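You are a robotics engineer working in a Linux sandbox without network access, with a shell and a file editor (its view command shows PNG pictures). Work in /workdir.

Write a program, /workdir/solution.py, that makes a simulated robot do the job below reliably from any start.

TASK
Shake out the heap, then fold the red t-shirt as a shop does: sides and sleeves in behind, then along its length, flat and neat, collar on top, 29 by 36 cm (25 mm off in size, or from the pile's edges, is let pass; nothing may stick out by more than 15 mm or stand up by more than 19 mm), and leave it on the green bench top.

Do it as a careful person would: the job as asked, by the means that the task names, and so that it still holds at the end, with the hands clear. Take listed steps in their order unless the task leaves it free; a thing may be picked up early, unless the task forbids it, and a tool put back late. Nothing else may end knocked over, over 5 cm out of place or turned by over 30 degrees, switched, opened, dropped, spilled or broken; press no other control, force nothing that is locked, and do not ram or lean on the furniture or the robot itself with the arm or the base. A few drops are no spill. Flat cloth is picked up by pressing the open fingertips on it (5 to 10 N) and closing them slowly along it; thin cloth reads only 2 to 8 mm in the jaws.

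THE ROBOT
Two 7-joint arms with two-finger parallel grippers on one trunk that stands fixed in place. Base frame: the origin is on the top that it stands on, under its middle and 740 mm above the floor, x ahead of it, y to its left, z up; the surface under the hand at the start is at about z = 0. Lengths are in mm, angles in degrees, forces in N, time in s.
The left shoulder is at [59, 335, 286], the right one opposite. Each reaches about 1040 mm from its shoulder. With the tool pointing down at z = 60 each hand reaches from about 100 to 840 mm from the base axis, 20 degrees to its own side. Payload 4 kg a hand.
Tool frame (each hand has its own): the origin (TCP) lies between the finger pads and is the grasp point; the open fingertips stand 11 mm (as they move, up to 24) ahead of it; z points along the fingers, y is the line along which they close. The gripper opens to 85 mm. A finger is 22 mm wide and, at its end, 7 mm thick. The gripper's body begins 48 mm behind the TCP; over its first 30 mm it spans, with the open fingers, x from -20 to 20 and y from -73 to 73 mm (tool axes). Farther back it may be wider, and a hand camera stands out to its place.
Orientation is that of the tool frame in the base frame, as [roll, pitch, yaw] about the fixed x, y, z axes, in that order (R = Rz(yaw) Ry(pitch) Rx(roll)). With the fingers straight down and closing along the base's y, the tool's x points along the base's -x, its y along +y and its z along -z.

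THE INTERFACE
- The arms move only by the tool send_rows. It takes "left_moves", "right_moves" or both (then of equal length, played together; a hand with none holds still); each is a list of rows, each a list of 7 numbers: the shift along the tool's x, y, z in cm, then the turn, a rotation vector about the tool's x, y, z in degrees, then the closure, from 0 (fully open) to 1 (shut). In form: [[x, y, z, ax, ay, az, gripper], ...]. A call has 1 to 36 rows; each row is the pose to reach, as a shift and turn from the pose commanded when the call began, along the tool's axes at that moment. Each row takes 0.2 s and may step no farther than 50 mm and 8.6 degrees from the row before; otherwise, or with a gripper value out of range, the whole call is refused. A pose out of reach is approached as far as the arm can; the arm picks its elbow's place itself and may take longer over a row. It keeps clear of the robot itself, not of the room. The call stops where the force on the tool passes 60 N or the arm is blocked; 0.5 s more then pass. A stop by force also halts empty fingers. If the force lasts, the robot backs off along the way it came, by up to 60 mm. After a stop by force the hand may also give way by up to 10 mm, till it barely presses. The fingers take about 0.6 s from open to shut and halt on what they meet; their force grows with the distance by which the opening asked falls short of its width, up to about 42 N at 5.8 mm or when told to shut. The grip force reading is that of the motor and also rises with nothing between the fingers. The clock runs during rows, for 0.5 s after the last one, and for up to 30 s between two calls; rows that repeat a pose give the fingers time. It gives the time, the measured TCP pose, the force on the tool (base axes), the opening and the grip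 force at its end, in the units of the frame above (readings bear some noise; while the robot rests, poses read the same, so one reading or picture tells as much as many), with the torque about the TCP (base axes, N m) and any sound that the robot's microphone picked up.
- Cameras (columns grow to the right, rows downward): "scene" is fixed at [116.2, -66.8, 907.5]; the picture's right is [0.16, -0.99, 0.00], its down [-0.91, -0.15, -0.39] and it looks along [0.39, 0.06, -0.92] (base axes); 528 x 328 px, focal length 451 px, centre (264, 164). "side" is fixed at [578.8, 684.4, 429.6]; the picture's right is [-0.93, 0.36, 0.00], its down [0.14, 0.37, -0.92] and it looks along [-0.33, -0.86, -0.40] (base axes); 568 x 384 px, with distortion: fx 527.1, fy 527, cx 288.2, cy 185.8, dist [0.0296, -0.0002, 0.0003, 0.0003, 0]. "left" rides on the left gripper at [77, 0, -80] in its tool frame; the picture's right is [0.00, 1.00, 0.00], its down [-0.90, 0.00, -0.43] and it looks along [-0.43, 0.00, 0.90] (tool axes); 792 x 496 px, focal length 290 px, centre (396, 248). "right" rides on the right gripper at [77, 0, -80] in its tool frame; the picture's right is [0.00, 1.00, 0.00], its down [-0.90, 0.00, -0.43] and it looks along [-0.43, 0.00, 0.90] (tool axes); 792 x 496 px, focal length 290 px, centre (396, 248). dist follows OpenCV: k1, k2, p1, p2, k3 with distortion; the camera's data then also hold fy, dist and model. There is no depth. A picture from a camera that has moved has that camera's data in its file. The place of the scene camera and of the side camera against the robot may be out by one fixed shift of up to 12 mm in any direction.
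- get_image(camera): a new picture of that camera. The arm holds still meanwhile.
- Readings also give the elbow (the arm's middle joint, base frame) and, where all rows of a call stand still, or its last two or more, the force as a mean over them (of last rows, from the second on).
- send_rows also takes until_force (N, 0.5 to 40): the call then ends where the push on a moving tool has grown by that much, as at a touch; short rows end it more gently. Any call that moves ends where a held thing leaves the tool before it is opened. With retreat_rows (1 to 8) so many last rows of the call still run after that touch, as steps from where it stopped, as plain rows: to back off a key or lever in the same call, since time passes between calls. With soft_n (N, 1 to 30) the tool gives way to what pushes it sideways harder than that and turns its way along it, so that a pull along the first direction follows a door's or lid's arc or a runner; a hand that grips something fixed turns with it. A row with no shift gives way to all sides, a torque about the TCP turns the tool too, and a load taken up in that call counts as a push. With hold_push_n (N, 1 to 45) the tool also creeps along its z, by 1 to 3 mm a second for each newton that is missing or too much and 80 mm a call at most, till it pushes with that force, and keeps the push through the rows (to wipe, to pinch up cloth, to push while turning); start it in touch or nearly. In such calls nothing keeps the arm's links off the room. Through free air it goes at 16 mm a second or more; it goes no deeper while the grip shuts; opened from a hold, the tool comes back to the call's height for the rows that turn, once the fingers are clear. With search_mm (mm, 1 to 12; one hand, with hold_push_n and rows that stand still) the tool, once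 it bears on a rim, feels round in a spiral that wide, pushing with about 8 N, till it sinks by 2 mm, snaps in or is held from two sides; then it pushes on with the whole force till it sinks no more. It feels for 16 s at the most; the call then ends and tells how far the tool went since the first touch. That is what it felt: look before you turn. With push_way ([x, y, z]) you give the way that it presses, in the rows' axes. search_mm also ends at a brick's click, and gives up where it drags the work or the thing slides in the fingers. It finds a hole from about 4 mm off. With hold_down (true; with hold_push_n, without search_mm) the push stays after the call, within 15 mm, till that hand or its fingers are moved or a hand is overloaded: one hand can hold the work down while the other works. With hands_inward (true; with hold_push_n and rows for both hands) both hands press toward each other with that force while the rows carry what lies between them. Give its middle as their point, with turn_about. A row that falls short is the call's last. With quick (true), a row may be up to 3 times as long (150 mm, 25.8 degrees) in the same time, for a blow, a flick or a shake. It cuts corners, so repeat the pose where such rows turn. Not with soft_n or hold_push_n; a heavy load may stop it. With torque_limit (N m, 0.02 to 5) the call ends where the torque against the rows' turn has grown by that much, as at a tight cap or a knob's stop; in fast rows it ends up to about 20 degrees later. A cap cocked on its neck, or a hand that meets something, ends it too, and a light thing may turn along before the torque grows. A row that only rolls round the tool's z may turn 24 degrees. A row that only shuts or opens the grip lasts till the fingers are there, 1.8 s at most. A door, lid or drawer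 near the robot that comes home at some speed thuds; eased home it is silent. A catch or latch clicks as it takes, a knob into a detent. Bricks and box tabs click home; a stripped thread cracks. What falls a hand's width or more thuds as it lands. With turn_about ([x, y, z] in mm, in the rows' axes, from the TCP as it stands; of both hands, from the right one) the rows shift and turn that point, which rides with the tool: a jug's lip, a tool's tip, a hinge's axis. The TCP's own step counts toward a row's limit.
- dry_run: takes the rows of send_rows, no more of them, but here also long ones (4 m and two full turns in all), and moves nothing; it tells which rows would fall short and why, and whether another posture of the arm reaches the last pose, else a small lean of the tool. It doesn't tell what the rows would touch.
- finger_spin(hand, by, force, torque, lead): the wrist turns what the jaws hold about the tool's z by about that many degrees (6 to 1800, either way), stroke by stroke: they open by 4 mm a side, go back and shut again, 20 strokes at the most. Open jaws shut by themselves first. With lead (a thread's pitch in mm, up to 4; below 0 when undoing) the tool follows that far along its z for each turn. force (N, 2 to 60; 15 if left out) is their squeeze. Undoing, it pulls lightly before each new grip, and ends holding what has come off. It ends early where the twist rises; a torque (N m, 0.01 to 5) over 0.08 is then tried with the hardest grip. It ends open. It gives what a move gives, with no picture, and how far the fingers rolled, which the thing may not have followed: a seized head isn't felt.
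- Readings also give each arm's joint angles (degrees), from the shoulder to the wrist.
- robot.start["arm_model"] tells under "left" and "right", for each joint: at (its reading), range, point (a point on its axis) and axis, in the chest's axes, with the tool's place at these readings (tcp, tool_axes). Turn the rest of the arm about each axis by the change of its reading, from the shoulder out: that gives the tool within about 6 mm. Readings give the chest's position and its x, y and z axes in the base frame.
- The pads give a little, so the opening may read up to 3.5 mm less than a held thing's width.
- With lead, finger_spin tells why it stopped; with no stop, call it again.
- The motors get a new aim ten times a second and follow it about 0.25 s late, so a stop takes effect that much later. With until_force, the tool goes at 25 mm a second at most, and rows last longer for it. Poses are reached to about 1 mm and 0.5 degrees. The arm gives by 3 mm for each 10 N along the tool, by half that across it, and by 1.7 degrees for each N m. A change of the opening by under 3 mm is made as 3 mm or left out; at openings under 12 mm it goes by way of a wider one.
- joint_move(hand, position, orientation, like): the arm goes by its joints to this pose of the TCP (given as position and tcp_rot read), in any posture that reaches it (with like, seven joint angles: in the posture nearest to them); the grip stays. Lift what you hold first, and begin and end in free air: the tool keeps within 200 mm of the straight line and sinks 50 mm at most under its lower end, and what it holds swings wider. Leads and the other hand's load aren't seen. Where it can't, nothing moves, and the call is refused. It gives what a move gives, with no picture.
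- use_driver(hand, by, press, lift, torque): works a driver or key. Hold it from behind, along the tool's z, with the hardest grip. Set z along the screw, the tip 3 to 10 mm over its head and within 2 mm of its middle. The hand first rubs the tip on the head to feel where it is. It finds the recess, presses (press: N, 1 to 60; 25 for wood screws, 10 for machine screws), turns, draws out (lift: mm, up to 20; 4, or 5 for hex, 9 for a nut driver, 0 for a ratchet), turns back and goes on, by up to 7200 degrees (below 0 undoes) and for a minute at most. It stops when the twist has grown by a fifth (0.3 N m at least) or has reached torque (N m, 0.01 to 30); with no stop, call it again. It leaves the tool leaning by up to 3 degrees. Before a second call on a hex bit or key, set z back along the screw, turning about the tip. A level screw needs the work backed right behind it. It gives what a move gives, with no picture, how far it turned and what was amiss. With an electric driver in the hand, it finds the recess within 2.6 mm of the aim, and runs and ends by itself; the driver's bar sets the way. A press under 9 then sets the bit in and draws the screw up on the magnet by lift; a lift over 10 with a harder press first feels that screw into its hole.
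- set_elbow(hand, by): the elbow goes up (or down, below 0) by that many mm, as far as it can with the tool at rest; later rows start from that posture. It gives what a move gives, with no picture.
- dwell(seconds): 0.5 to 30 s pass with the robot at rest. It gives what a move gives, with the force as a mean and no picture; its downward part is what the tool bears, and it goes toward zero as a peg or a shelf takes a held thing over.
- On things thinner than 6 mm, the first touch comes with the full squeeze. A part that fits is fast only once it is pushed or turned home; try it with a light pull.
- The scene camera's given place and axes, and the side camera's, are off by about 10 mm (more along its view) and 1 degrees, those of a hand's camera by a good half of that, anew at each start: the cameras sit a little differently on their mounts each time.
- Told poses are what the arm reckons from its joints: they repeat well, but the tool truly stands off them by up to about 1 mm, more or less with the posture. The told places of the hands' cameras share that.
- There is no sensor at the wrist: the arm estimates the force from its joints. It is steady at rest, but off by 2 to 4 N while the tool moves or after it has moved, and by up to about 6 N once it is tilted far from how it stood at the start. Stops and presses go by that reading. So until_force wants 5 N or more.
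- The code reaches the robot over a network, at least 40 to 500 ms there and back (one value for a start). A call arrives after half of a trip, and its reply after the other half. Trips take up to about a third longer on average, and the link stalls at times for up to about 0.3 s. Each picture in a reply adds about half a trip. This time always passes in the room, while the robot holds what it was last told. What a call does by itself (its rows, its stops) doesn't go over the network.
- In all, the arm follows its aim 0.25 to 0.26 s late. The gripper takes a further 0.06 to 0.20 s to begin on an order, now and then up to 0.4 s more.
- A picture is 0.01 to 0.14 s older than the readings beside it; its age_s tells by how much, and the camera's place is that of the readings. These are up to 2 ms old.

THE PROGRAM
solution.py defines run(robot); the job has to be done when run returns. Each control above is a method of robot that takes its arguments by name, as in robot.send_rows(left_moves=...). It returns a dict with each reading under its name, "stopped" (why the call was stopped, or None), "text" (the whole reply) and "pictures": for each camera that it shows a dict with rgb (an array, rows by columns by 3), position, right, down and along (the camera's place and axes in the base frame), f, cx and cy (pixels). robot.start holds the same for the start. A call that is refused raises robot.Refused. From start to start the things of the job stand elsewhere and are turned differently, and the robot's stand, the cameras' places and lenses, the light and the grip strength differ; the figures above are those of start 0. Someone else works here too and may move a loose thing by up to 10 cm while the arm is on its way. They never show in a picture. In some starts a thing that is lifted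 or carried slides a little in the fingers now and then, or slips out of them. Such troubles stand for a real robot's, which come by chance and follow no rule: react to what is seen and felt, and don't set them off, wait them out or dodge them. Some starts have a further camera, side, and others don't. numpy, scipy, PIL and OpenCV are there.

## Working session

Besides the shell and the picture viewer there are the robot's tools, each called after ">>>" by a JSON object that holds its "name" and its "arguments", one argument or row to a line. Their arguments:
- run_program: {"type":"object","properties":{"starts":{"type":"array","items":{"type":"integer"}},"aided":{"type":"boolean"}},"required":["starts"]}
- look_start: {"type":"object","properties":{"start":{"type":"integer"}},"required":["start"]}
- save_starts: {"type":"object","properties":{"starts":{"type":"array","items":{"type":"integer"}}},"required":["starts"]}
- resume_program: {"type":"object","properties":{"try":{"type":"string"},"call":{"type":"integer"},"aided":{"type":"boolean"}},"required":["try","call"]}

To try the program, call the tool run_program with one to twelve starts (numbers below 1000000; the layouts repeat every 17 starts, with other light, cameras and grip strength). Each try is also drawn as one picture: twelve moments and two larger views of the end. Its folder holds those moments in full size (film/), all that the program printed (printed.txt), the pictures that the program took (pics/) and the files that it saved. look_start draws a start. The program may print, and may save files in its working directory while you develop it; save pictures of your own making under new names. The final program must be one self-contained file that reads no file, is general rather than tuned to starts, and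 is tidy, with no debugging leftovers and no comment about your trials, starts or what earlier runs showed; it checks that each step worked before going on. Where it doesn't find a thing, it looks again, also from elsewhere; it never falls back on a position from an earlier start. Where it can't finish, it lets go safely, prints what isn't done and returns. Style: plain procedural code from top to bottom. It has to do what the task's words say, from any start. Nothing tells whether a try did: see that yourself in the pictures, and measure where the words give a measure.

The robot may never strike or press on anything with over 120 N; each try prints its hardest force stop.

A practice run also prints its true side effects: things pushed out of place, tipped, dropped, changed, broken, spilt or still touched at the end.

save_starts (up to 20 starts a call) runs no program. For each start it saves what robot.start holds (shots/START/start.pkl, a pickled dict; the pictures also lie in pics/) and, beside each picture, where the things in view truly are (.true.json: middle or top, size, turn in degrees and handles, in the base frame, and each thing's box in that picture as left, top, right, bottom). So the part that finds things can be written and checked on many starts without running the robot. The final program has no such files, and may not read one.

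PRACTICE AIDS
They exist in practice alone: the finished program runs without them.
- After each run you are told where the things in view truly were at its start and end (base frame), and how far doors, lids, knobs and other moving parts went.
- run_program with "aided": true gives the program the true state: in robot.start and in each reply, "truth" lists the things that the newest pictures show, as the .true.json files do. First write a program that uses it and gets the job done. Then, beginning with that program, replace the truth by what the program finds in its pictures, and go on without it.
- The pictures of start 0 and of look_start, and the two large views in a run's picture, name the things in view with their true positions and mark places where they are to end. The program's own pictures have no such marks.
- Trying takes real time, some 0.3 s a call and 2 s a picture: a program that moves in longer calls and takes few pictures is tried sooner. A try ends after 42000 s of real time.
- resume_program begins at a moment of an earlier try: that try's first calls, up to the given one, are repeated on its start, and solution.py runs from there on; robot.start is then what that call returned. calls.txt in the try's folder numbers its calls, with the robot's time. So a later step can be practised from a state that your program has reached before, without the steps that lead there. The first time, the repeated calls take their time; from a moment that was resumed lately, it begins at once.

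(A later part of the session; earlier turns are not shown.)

View /workdir/v/a.png

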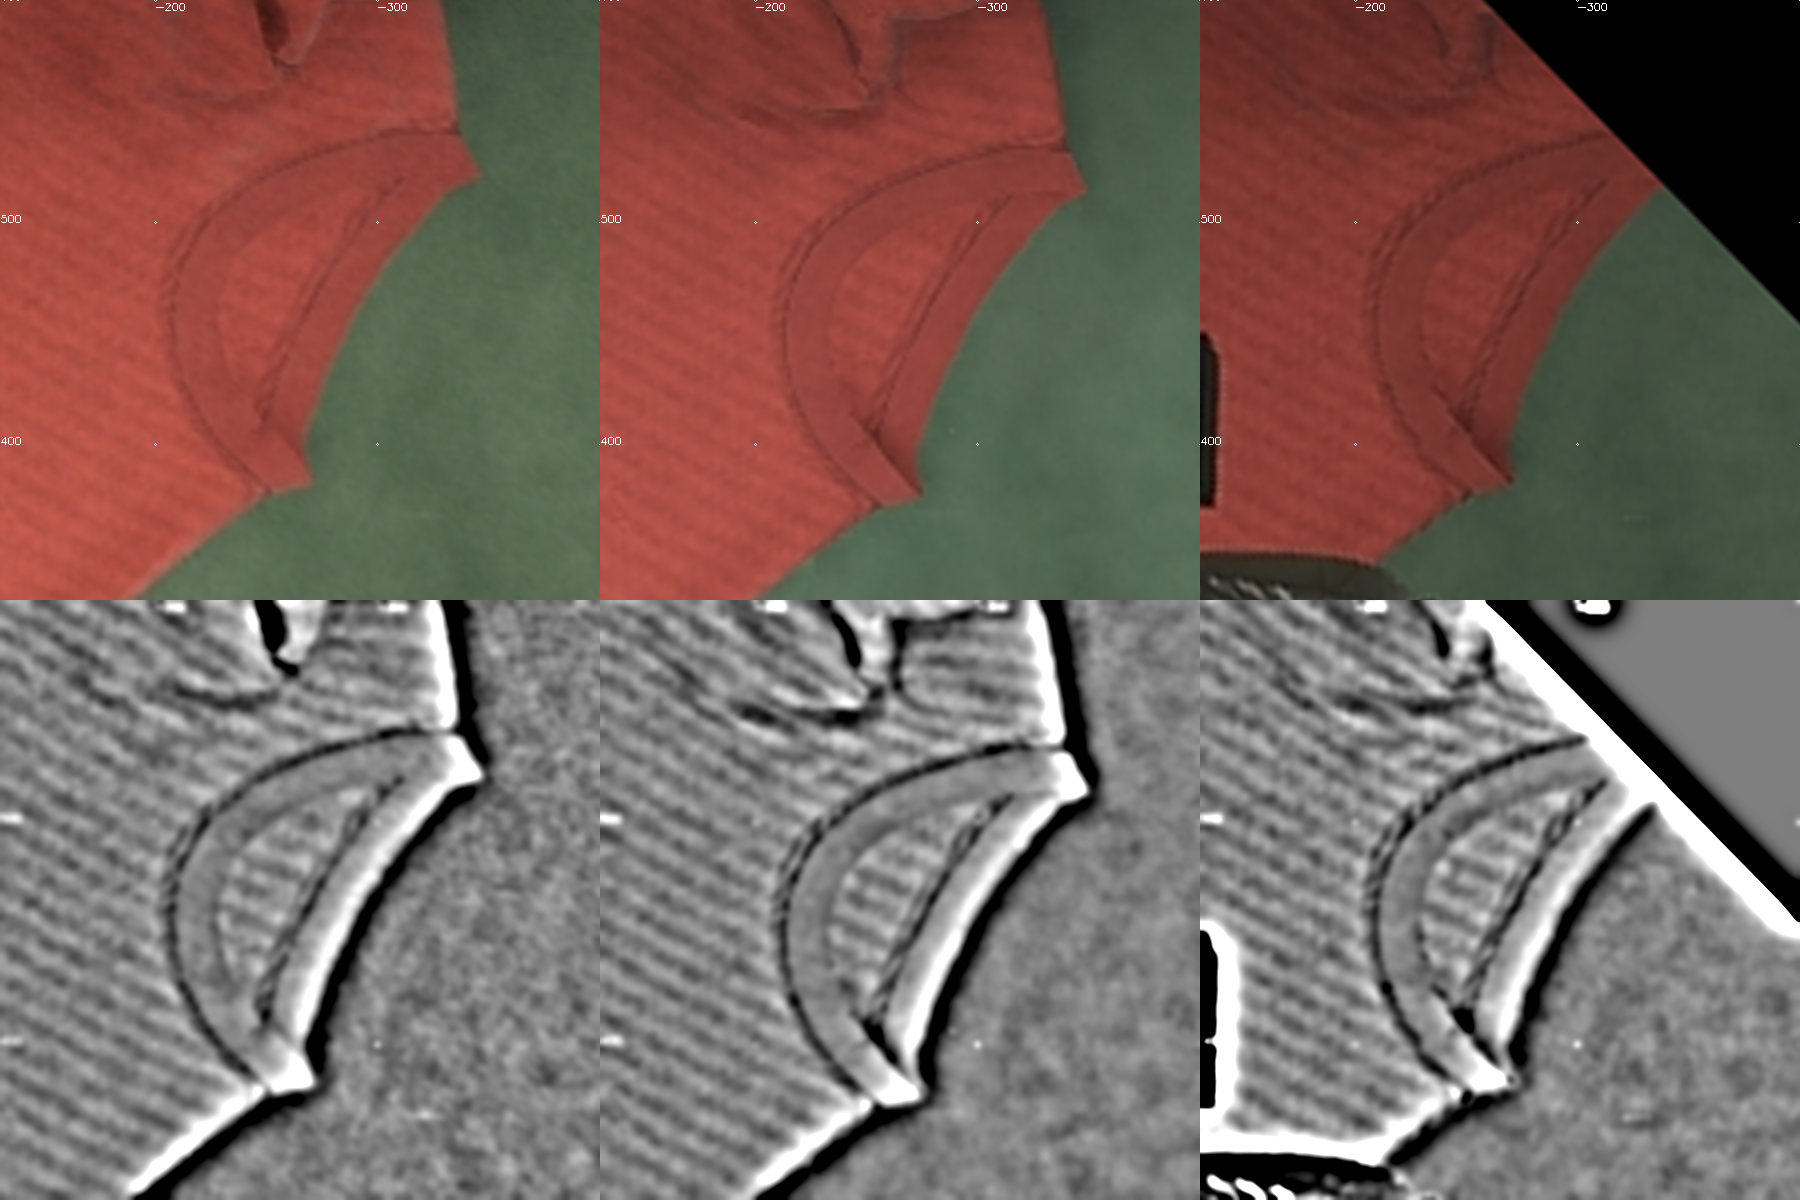

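```bash
cd /workdir; ls -la . dev runs; wc -l dev/*.py
```

```text
.:
total 60
drwxr-xr-x  9 agent agent  4096 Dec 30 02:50 .
drwxr-xr-x 22 root  root   4096 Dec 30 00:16 ..
drwxr-xr-x  3 agent agent  4096 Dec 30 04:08 dev
drwxr-xr-x  4 agent agent  4096 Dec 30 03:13 loc
drwxr-xr-x  2 agent agent  4096 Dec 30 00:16 pics
drwxr-xr-x 34 agent agent  4096 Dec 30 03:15 runs
drwxr-xr-x 19 agent agent  4096 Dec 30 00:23 shots
-rw-r--r--  1 agent agent 20420 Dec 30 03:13 solution.py
drwxr-xr-x  3 agent agent  4096 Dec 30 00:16 start0
drwxr-xr-x  2 agent agent  4096 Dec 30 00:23 v

dev:
total 124
drwxr-xr-x 3 agent agent  4096 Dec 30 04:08 .
drwxr-xr-x 9 agent agent  4096 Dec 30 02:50 ..
-rw-r--r-- 1 agent agent  1403 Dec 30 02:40 an1.py
-rw-r--r-- 1 agent agent  2197 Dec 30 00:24 base0.py
-rw-r--r-- 1 agent agent 14948 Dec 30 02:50 cloth.py
-rw-r--r-- 1 agent agent  1035 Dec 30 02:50 devlog.py
-rw-r--r-- 1 agent agent  8099 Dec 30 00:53 e2.py
-rw-r--r-- 1 agent agent  8499 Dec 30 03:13 e3.py
drwxr-xr-x 2 agent agent  4096 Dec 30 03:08 heaps
-rw-r--r-- 1 agent agent  8088 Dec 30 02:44 jit.py
-rw-r--r-- 1 agent agent  1990 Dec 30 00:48 kin.py
-rw-r--r-- 1 agent agent  1744 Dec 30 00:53 kmock.py
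-rw-r--r-- 1 agent agent   682 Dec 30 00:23 m0.py
-rw-r--r-- 1 agent agent 14142 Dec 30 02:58 mock.py
-rw-r--r-- 1 agent agent   432 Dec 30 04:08 mont.py
-rw-r--r-- 1 agent agent 10886 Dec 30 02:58 motion.py
-rw-r--r-- 1 agent agent  1033 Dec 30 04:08 rect.py
-rw-r--r-- 1 agent agent  1785 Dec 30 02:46 t1.py
-rw-r--r-- 1 agent agent   695 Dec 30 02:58 t2.py

runs:
total 136
drwxr-xr-x 34 agent agent 4096 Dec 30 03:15 .
drwxr-xr-x  9 agent agent 4096 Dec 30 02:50 ..
drwxr-xr-x  3 agent agent 4096 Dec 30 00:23 002_start1
drwxr-xr-x  4 agent agent 4096 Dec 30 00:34 003_start0
drwxr-xr-x  4 agent agent 4096 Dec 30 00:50 004_start0
drwxr-xr-x  4 agent agent 4096 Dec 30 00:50 004_start1
drwxr-xr-x  4 agent agent 4096 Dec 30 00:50 004_start12
drwxr-xr-x  4 agent agent 4096 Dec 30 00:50 004_start13
drwxr-xr-x  4 agent agent 4096 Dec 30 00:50 004_start14
drwxr-xr-x  4 agent agent 4096 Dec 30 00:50 004_start16
drwxr-xr-x  4 agent agent 4096 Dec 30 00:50 004_start3
drwxr-xr-x  4 agent agent 4096 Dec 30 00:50 004_start4
drwxr-xr-x  4 agent agent 4096 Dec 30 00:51 004_start5
drwxr-xr-x  4 agent agent 4096 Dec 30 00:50 004_start6
drwxr-xr-x  4 agent agent 4096 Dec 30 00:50 004_start7
drwxr-xr-x  4 agent agent 4096 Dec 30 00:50 004_start9
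drwxr-xr-x  4 agent agent 4096 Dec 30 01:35 005_start0
drwxr-xr-x  4 agent agent 4096 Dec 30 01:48 005_start11
drwxr-xr-x  4 agent agent 4096 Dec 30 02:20 005_start12
drwxr-xr-x  4 agent agent 4096 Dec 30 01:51 005_start2
drwxr-xr-x  4 agent agent 4096 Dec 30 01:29 005_start5
drwxr-xr-x  4 agent agent 4096 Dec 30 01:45 005_start9
drwxr-xr-x  4 agent agent 4096 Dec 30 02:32 006_start0
drwxr-xr-x  4 agent agent 4096 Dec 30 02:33 006_start11
drwxr-xr-x  4 agent agent 4096 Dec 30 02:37 006_start12
drwxr-xr-x  4 agent agent 4096 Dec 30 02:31 006_start2
drwxr-xr-x  4 agent agent 4096 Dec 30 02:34 006_start5
drwxr-xr-x  4 agent agent 4096 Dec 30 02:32 006_start9
drwxr-xr-x  4 agent agent 4096 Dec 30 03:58 007_start0
drwxr-xr-x  4 agent agent 4096 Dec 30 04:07 007_start11
drwxr-xr-x  4 agent agent 4096 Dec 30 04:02 007_start12
drwxr-xr-x  4 agent agent 4096 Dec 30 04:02 007_start2
drwxr-xr-x  4 agent agent 4096 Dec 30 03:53 007_start5
drwxr-xr-x  4 agent agent 4096 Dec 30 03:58 007_start9
   20 dev/an1.py
   55 dev/base0.py
  262 dev/cloth.py
   32 dev/devlog.py
  150 dev/e2.py
  195 dev/e3.py
  136 dev/jit.py
   44 dev/kin.py
   30 dev/kmock.py
   12 dev/m0.py
  176 dev/mock.py
    5 dev/mont.py
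  223 dev/motion.py
   13 dev/rect.py
   27 dev/t1.py
   14 dev/t2.py
 1394 total
```

```bash
cd /workdir; cat dev/motion.py dev/devlog.py dev/e3.py
```

```text
import numpy as np
import cv2
from scipy.spatial.transform import Rotation as Rot

HANDS = ("left", "right")
OTHER = {"left": "right", "right": "left"}
UPPER_ARM, FOREARM, HAND = 420.8, 314.3, 309.5
# Balls that cover a gripper, its camera and the wrist: tool x, y, z and radius.
HAND_BALLS = np.array([[0, 0, 8, 14], [0, 45, -60, 28], [0, -45, -60, 28], [0, 0, -100, 44], [80, 0, -82, 22],
                       [-45, 0, -110, 24], [55, 24, -155, 26], [55, -24, -155, 26], [0, 0, -170, 46],
                       [0, 0, -240, 52], [0, 0, -310, 56]], float)
ARM_RADII = np.r_[HAND_BALLS[:, 3], 50, 50, 50, 58, 52, 52, 52]
W = {}


class Trouble(Exception):
    """A step did not work out."""


def unit(v):
    return np.asarray(v, float) / max(np.linalg.norm(v), 1e-9)


def heading(v):
    return np.degrees(np.arctan2(v[1], v[0]))


def direction(angle):
    return np.array([np.cos(np.radians(angle)), np.sin(np.radians(angle))])


def wrap(angle):
    return (angle + 180) % 360 - 180


def at(xy, z):
    return np.array([xy[0], xy[1], z], float)


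# ---------------------------------------------------------------- arms

def load_arms(start):
    W["arm"], W["shoulder"] = {}, {}
    chest = np.array(start["chest position"], float)
    for hand in HANDS:
        m = start["arm_model"][hand]
        axes = np.array([unit(a) for a in m["axis"]])
        skew = np.array([np.cross(np.eye(3), a) for a in axes])
        points = np.array(m["point"]) + chest
        W["arm"][hand] = dict(at=np.array(m["at"]), limit=np.array(m["range"]).T, axes=axes, skew=skew, points=points,
                              tcp=m["tcp"] + chest, tool=Rot.from_matrix(np.array(m["tool_axes"]).T).as_matrix())
        W["shoulder"][hand] = points[0, :2]


def forward(hand, q):
    """Tool place and axes, and the joints' places and axes, for a stack of postures."""
    m = W["arm"][hand]
    a = np.radians(q - m["at"])[..., None, None]
    turns = np.eye(3) + np.sin(a) * m["skew"] + (1 - np.cos(a)) * (m["skew"] @ m["skew"])
    links = np.diff(np.vstack([m["points"], m["tcp"]]), axis=0)
    for j in range(1, 7):
        turns[:, j] = turns[:, j - 1] @ turns[:, j]
    ends = m["points"][0] + np.cumsum((turns @ links[..., None])[..., 0], axis=1)
    joints = np.concatenate([np.broadcast_to(m["points"][0], (len(q), 1, 3)), ends[:, :6]], axis=1)
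    return ends[:, 6], turns[:, 6] @ m["tool"], joints, (turns @ m["axes"][..., None])[..., 0]


def follow(hand, q, places, turns):
    """Postures that the arm takes along several paths, the balls that cover it, and how far it falls short."""
    low, high = W["arm"][hand]["limit"]
    q = np.tile(np.asarray(q, float), (len(places), 1))
    p, r, joints, axes = forward(hand, q)
    postures, balls, short = [], [], []
    for k in range(places.shape[1]):
        for step in range(3):
            d = turns[:, k] @ r.transpose(0, 2, 1)
            error = np.c_[(places[:, k] - p) / 300, (d - d.transpose(0, 2, 1))[:, [2, 0, 1], [1, 2, 0]] / 2]
            if step == 2:
                break
            jac = np.concatenate([np.cross(axes, p[:, None] - joints) / 300, axes], axis=2)
            jac = jac * ((q > low) & (q < high) | (step == 0))[..., None]
            dq = jac @ np.linalg.solve(jac.transpose(0, 2, 1) @ jac + 1e-3 * np.eye(6), error[..., None])
            q = np.clip(q + np.clip(np.degrees(dq[..., 0]), -25, 25), low, high)
            p, r, joints, axes = forward(hand, q)
        postures.append(q)
        balls.append(cover(p, r, joints))
        short.append(300 * np.linalg.norm(error, axis=1))
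    return np.stack(postures, 1), np.stack(balls, 1), np.stack(short, 1)


def cover(p, r, joints):
    shoulder, elbow, wrist = joints[:, 1:2], joints[:, 3:4], joints[:, 5:6]
    return np.concatenate([p[:, None] + HAND_BALLS[:, :3] @ r.transpose(0, 2, 1),
                           wrist + (elbow - wrist) * np.array([.25, .5, .75, 1])[:, None],
                           elbow + (shoulder - elbow) * np.array([.25, .5, .75])[:, None]], axis=1)


def tilt_for(hand, places):
    """The least tilt away from the shoulder (a rotation vector in degrees) that leaves the arm at ease."""
    out = places[:, :2] - W["shoulder"][hand]
    reach = np.linalg.norm(out, axis=1)[:, None]
    tilts = np.arange(-30, 120, 1.0)
    a = reach - HAND * np.sin(np.radians(tilts))
    b = places[:, 2:] + HAND * np.cos(np.radians(tilts)) - 286
    span = np.hypot(a, b)
    bend = np.arccos(np.clip((span ** 2 - UPPER_ARM ** 2 - FOREARM ** 2) / (2 * UPPER_ARM * FOREARM), -1, 1))
    lift = np.arctan2(a, b) - np.arctan2(FOREARM * np.sin(bend), UPPER_ARM + FOREARM * np.cos(bend))
    wrist = 180 - tilts - np.degrees(lift + bend)
    strain = (np.maximum(span - 700, 0) / 3) ** 2 + (np.maximum(285 - span, 0) / 3) ** 2 \
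        + np.maximum(wrist - 100, 0) ** 2 + np.maximum(12 - wrist, 0) ** 2 + (np.maximum(90 - a, 0) / 10) ** 2
    cost = strain + 2 * np.abs(tilts)
    weight = np.exp(cost.min(1, keepdims=True) - cost)
    tilt = (weight * tilts).sum(1) / weight.sum(1)
    return np.c_[out[:, 1], -out[:, 0]] / reach * tilt[:, None]


def turns_for(hand, states):
    """Tool orientations for rows of states (x, y, z, yaw, opening, lean about x, lean about y)."""
    lean = np.c_[tilt_for(hand, states[:, :3]) + states[:, 5:7], np.zeros(len(states))]
    upright = Rot.from_euler("xz", np.c_[np.full(len(states), 180), states[:, 3]], degrees=True)
    return Rot.from_rotvec(lean, degrees=True) * upright


def sync(hand):
    """Take the hand's state from its readings."""
    r = W["reply"]
    p = np.array(r[hand + "_position"], float)
    turn = Rot.from_euler("xyz", r[hand + "_tcp_rot"], degrees=True)
    z = turn.apply([0, 0, 1])
    lean = unit(np.cross([0, 0, -1], z)) * np.degrees(np.arccos(np.clip(-z[2], -1, 1)))
    yaw = heading((Rot.from_rotvec(-lean, degrees=True) * turn).apply([1, 0, 0]))
    roll = -r[hand + "_joint angles"][6] * W["arm"][hand]["axes"][6] @ W["arm"][hand]["tool"][:, 2]
    near = heading(p[:2] - W["shoulder"][hand]) + roll
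    opening = W["state"][hand][4] if hand in W["state"] else min(r[hand + "_gripper_width"], 85)
    W["state"][hand] = np.r_[p, near + wrap(yaw - near), opening, lean[:2] - tilt_for(hand, p[None])[0]]


def pose(place=None, yaw=None, opening=None, lean=None):
    """A hand's goal; what is left out stays as it is. Yaw is the way in which its camera stands out."""
    goal = np.full(7, np.nan)
    for part, value in ((slice(0, 3), place), (3, yaw), (4, opening), (slice(5, 7), lean)):
        if value is not None:
            goal[part] = value
    return goal


def trace(ways, begin=None, quick=False):
    """Row by row states of both hands through waypoints: dicts of goals by hand, maybe with speed and rows."""
    now = dict(begin or W["state"])
    rows = {hand: [] for hand in HANDS}
    fine = np.linspace(0, 1, 13)
    for way in ways:
        goal = {hand: np.where(np.isnan(way[hand]), now[hand], way[hand]) if hand in way else now[hand]
                for hand in HANDS}
        need = np.full(12, way.get("rows", 1) / 12)
        for hand in HANDS:
            if hand in way:
                states = now[hand] + fine[:, None] * (goal[hand] - now[hand])
                turns = turns_for(hand, states)
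                angle = np.degrees((turns[:-1].inv() * turns[1:]).magnitude())
                length = np.linalg.norm(goal[hand][:3] - now[hand][:3]) / 12
                need = np.maximum(need, np.maximum(angle / (20 if quick else 7.6), length / way.get("speed", 230) * 5))
        clock = np.r_[0, np.cumsum(need)]
        count = int(np.ceil(clock[-1] - 0.02))
        shares = np.interp(np.arange(1, count + 1) * clock[-1] / count, clock, fine)
        for hand in HANDS:
            rows[hand].append(now[hand] + shares[:, None] * (goal[hand] - now[hand]))
        now = goal
    return {hand: np.vstack(rows[hand]) for hand in HANDS}


def room_gaps(balls):
    """Least clearance between an arm and the walls, the things beyond the bench's end and the robot's post."""
    bench = W["bench"]
    u, v, z = balls[..., :2] @ bench["along"], balls[..., :2] @ bench["back"], balls[..., 2]
    gaps = np.minimum(bench["wall"] - v, u - bench["right"])
    gaps = np.minimum(gaps, np.hypot(np.maximum(bench["left"] + 80 - u, 0), np.maximum(z - 100, 0)))
    gaps = np.minimum(gaps, np.hypot(np.maximum(bench["left"] + 200 - u, 0), np.maximum(z - 350, 0)))
    post = np.hypot(balls[..., 0] + 0.2 * np.maximum(z - 90, 0), balls[..., 1]) - np.where(z < 150, 65, 25)
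    return (np.minimum(gaps, post) - ARM_RADII).min(-1)


def rehearse(traces):
    """For each trace, how badly (in mm) it would fall short, pass a joint's end or come too near to something."""
    length = max(len(t["left"]) for t in traces)
    risk, body = np.zeros(len(traces)), {}
    for hand in HANDS:
        states = np.stack([np.vstack([t[hand]] + [t[hand][-1:]] * (length - len(t[hand]))) for t in traces])
        if (states == W["state"][hand]).all():
            states = states[:, :1]
        turns = turns_for(hand, states.reshape(-1, 7)).as_matrix().reshape(len(traces), -1, 3, 3)
        q, body[hand], short = follow(hand, W["reply"][hand + "_joint angles"], states[..., :3], turns)
        low, high = W["arm"][hand]["limit"]
        risk += np.maximum(short - 4, 0).max(1) + np.maximum(4 - np.minimum(q - low, high - q), 0).max((1, 2))
        risk += np.maximum(12 - room_gaps(body[hand]), 0).max(1)
    apart = np.linalg.norm(body["left"][:, :, :, None] - body["right"][:, :, None], axis=-1)
    return risk + np.maximum(12 - (apart - ARM_RADII[:, None] - ARM_RADII).min((1, 2, 3)), 0)


def play(rows, **options):
    """Send a trace. Returns why it was stopped, if it was."""
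    hands = [hand for hand in HANDS if (rows[hand] != W["state"][hand]).any()] or ["left"]
    for first in range(0, len(rows["left"]), 36):
        call = {}
        for hand in hands:
            states = rows[hand][first:first + 36]
            old = W["state"][hand]
            back = turns_for(hand, old[None])[0].inv()
            call[hand + "_moves"] = np.c_[back.apply(states[:, :3] - old[:3]) / 10,
                                          (back * turns_for(hand, states)).as_rotvec(degrees=True),
                                          np.clip(1 - states[:, 4] / 85, 0, 1)].tolist()
        reply = W["reply"] = W["robot"].send_rows(**call, **options)
        missed = 0
        for hand in hands:
            W["state"][hand] = rows[hand][first:first + 36][-1].copy()
            miss = np.linalg.norm(W["state"][hand][:3] - reply[hand + "_position"])
            missed = max(missed, miss)
            if miss > 6 or reply["stopped"] or "hold_push_n" in options:
                sync(hand)
        report(call, options, missed)
        if reply["stopped"] or missed > 25:
            return reply["stopped"] or "the arm fell short"
    return None


import time


def log(*a):
    with open("log.txt", "a") as f:
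        print(*a, file=f)


def truth(r=None):
    t = [t for t in (r or W["reply"]).get("truth", []) if "shirt" in t["name"]]
    if t:
        W["truth"] = t[0]
    return W.get("truth")


def report(call, options, missed):
    import sys
    r = W["reply"]
    f = sys._getframe(2)
    while f.f_code.co_name in ("move", "play"):
        f = f.f_back
    log(f"#{f.f_code.co_name}:{f.f_lineno} rows {len(list(call.values())[0])} clock {r['clock']} dt {r['clock'] - W.get('c0', 0):.1f} real {time.time() - W.get('t0', time.time()):.0f} miss {missed:.0f} {options or ''} {r['stopped'] or ''}")
    W["c0"], W["t0"] = r["clock"], time.time()
    I = lambda a: np.round(a).astype(int).tolist()
    for k in call:
        h = k[:-6]
        log("   ", h[0], r[h + "_position"], "F", r[h + "_force"], "w", r[h + "_gripper_width"], "q", I(r[h + "_joint angles"]))
    t = truth()
    if t:
        log("    T", I(t["own_corners"]), I(t["neck"]), t["lies_open"], t["top_z"])

import itertools


def tip(w):
    return 11 + 53 * (np.cos(np.arcsin((w / 2 - 5.1) / 57)) - 0.755)


def move(*ways, must=True, **options):
    rows = trace(ways, quick=options.get("quick", False))
    risk = rehearse([rows])[0]
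    if risk > 0:
        log("risk", round(risk))
    if risk > 60:
        raise Trouble("risk")
    stop = play(rows, **options)
    if stop and must:
        raise Trouble(stop)


def look(*cs):
    for c in cs:
        if c in W["robot"].start["pictures"]:
            truth(W["robot"].get_image(camera=c))


def az(h, p):
    return heading(np.array(p[:2]) - W["shoulder"][h])


def corners():
    return np.array(truth()["own_corners"])


def pinch(spots, must=True):
    """spots: list of functions giving (place, way along which the jaws may close); returns hand per spot."""
    V = W["V"]
    for attempt in range(3):
        w = V["w"] if attempt == 0 else 70
        opts = []
        S = {h: f(attempt) for h, f in spots.items()}
        for ks in itertools.product((0, 180, 90, -90), repeat=len(S)):
            ways = [{}, {}, {"rows": 2}]
            for (h, (p, y)), k in zip(S.items(), ks):
                ways[0][h] = pose(at(p, max(110, min(W["state"][h][2], 200))), az(h, p) + wrap(y + k - az(h, p)), w, (0, 0))
                ways[1][h] = pose(at(p, tip(w) + 18))
                ways[2][h] = pose(at(p, tip(w) + V["dz"] - attempt))
            opts.append((ways, sum(30 * (k % 180 != 0) for k in ks)))
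        T = [trace(o[0]) for o in opts]
        risk = rehearse(T)
        k = int(np.argmin(risk * 10 + [len(t["left"]) + o[1] for t, o in zip(T, opts)]))
        log("pinch", {h: S[h][0].round().tolist() for h in S}, "attempt", attempt, "opt", k, risk[k].round())
        move(*opts[k][0])
        look(*S)
        up = {**{h: pose(at(S[h][0], 80)) for h in S}, "rows": 3}
        if V["push"]:
            move({**{h: pose(opening=w - .1) for h in S}, "rows": 2}, {**{h: pose(opening=0) for h in S}, "rows": V["n"]}, hold_push_n=V["push"] + 2 * attempt, must=False)
            move(up)
        else:
            move(*[{h: pose(at(S[h][0] + [0.2 * (j % 2), 0], tip(x) + V["dz"] - attempt), None, x) for h in S} for j, x in enumerate(np.linspace(w, 0, V["n"] + 1)[1:])],
                 {**{h: pose(at(S[h][0], tip(0) + V["dz"] - attempt + .3)) for h in S}, "rows": 2}, up)
        look(*S)
        spots = {h: f for h, f in spots.items() if W["reply"][h + "_gripper_width"] < 1.0}
        if not spots:
            return
        move({**{h: pose(W["state"][h][:3] + [0, 0, 5], opening=70) for h in spots}, "rows": 2})
    raise Trouble("pinch")


def corner_spot(i, inward):
    def f(attempt):
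        c = corners()[i]
        d = unit(inward - c[:2])
        return c[:2] + d * (W["V"]["in"] + 10 * attempt), heading(d) + (90 if W["V"]["along"] else 0)
    return f


def shoulder_spot(sg):
    C, n = corners()[:, :2], np.array(truth()["neck"][:2])
    a, d = C[min(W["idx"].values())], C[max(W["idx"].values())]
    u, v = n - a, d - a
    side = np.sign(u[0] * v[1] - u[1] * v[0])
    axis = heading(u) - side * np.degrees(np.arcsin(min(240 / np.linalg.norm(u), .6)))
    return lambda attempt: (n + direction(axis + 90) * sg * 170 - direction(axis) * (52 + 25 * attempt), axis + (90 if W["V"]["along"] else 0))


def pair(x, z, w, y0, turn=None):
    return {g: pose([x, y0 + s * w / 2, z], turn and s * turn) for g, s in (("left", 1), ("right", -1))}


def stretch(x, z, w, y0):
    move({g: pose([x, y0 + s * w / 2, z], -s * 50) for g, s in (("left", 1), ("right", -1))}, must=False)
    f = lambda: W["reply"]["right_force"][1] - W["reply"]["left_force"][1]
    move({**pair(x, z, w + 30, y0), "rows": 1})
    f0 = f()
    w += 30
    for _ in range(12):
        w += 35
        move(pair(x, z, w, y0), must=False)
        log("STRETCH", w, round(f() - f0, 1), np.linalg.norm(corners()[W["idx"]["left"]] - corners()[W["idx"]["right"]]).round())
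        if min(W["reply"][g + "_gripper_width"] for g in HANDS) < 1:
            raise Trouble("lost")
        if f() - f0 > 7:
            break
    return w - 35


def run(robot):
    W.update(robot=robot, reply=robot.start, state={})
    load_arms(robot.start)
    b = [t for t in robot.start["truth"] if "bench" in t["name"]][0]
    u, v, c = direction(b["yaw"]), direction(b["yaw"] - 90), np.array(b["top"][:2])
    W["bench"] = dict(along=u, back=v, wall=c @ v + 390, left=c @ u + 639, right=c @ u - 639)
    key = min([512.6, 427.3, 431, 520.5, 430, 428], key=lambda k: abs(k - robot.start["left_position"][0]))
    key = {512.6: 513, 427.3: 427, 520.5: 520}.get(key, key)
    W["V"] = V = {513: dict(w=60, dz=0, push=0, n=6, shake=1, last="hem", along=0),
                  427: dict(w=60, dz=2, push=7, n=5, shake=0, last="sleeve", along=0),
                  431: dict(w=50, dz=2, push=7, n=3, shake=1, last="sleeve", along=1),
                  520: dict(w=40, dz=0, push=0, n=3, shake=0, last="hem", along=0),
                  430: dict(w=45, dz=-1, push=0, n=5, shake=1, last="sleeve", along=1),
                  428: dict(w=80, dz=0, push=0, n=6, shake=0, last="sleeve", along=1)}[key]
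    V["in"] = 25 if V["along"] else 32
    log(V)
    try:
        work(robot, V)
    except (Trouble, robot.Refused) as e:
        log("ABORT", repr(e))
        look("scene", "side", "left", "right")


def work(robot, V):
    for h in HANDS:
        sync(h)
    y0 = max(-30, W["bench"]["right"] + 740)
    t = truth()
    c = np.array(t["centre"])
    park = {"left": [490, y0 + 350, 330], "right": [490, y0 - 350, 330]}
    move({"left": pose([max(c[0], 480), c[1], 250], az("left", c), 64, (0, 0)), "right": pose([520, -300, 230], 30, 64, (0, 0))})
    for h in HANDS:
        W["reply"] = robot.set_elbow(hand=h, by=100)
        log(h, W["reply"][h + "_joint angles"])
    h, o = "left", "right"
    z = t["top_z"] - 45
    move({h: pose(at(c, 200))}, {h: pose(at(c, z))}, {h: pose(at(c, z - 4), None, 0), "rows": 2}, {h: pose(at(c, z - 3)), "rows": 2}, {h: pose(at(c, 300))})
    idx = W["idx"] = {}
    for k in range(2):
        sg = 1 if h == "left" else -1
        P = np.array([480, y0 + sg * 20, (780, 950)[k]])
        move({h: pose(P, az(h, P)), o: pose(park[o], None, 70)})
        if V["shake"]:
            move(*[{h: pose(P + [0, 0, d]), "speed": 600} for d in (-110, 0, -110, 0)], {h: pose(P), "rows": 2}, quick=True)
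        look("side", o)
        i = int(corners()[:, 2].argmin())
        z = corners()[i, 2]
        log("lowest", i, z)
        Q = P + [0, 0, -z - 10]
        Q2 = Q + [0, sg * 320, -170]
        Q2[2] = max(Q2[2], 150)
        move({h: pose(Q)}, {h: pose(Q2)})
        look("side", o)
        pinch({o: corner_spot(i, Q2[:2])})
        idx[o] = i
        if k == 0:
            A, B = [480, y0 - sg * 110, 450], [480, y0 + sg * 170, 400]
            move({o: pose(A), h: pose(B)}, {h: pose(opening=70), "rows": 2}, {h: pose(park[h]), o: pose([480, y0 - sg * 80, 650])})
            h, o = o, h
    w = stretch(480, 540, 560, y0)
    look("scene", "side", "left", "right")
    move(pair(290, 470, w, y0), pair(340, 330, w, y0), pair(640, 40, w, y0, -62))
    let_go(y0)
    C, n = corners()[:, :2], np.array(truth()["neck"][:2])
    ends = [shoulder_spot(i) for i in (1, -1)]
    if idx["left"] > 1 and idx["right"] > 1:
        ends = [corner_spot(i, np.array(truth()["centre"][:2])) for i in (0, 1)]
    ends.sort(key=lambda f: -f(0)[0][1])
    w = np.linalg.norm(ends[0](0)[0] - ends[1](0)[0])
    pinch(dict(zip(HANDS, ends)))
    w = min(w, 470) - 25
    m = (W["state"]["left"][:3] + W["state"]["right"][:3]) / 2
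    move({g: pose(W["state"][g][:3] + [20, 0, 150]) for g in HANDS}, {g: pose([490, y0 + s * w / 2, 760], s * 20) for g, s in (("left", 1), ("right", -1))})
    move(*[{**pair(490, 760 + d, w, y0), "speed": 600} for d in (-110, 0, -110, 0)], {**pair(490, 760, w, y0), "rows": 2}, quick=True)
    look("scene", "side", "left", "right")
    move(pair(350, 660, w, y0), pair(300, 480, w, y0), pair(650, 120, w, y0, 70), pair(650, 40, w, y0))
    let_go(y0)
    for _ in range(2):
        W["reply"] = robot.dwell(seconds=1)
        report({"left_moves": []}, {}, 0)


def let_go(y0):
    P = {g: W["state"][g][:3] for g in HANDS}
    T = {"left": [440, y0 + 160, 480], "right": [440, y0 - 160, 480]}
    move({**{g: pose(P[g] + [0, 0, 5], None, 50) for g in HANDS}, "rows": 2}, {g: pose(P[g] + [-30, 0, 130], None, 85) for g in HANDS},
         {g: pose(T[g], 0) for g in HANDS})
    look("scene", "side", "left", "right")
```

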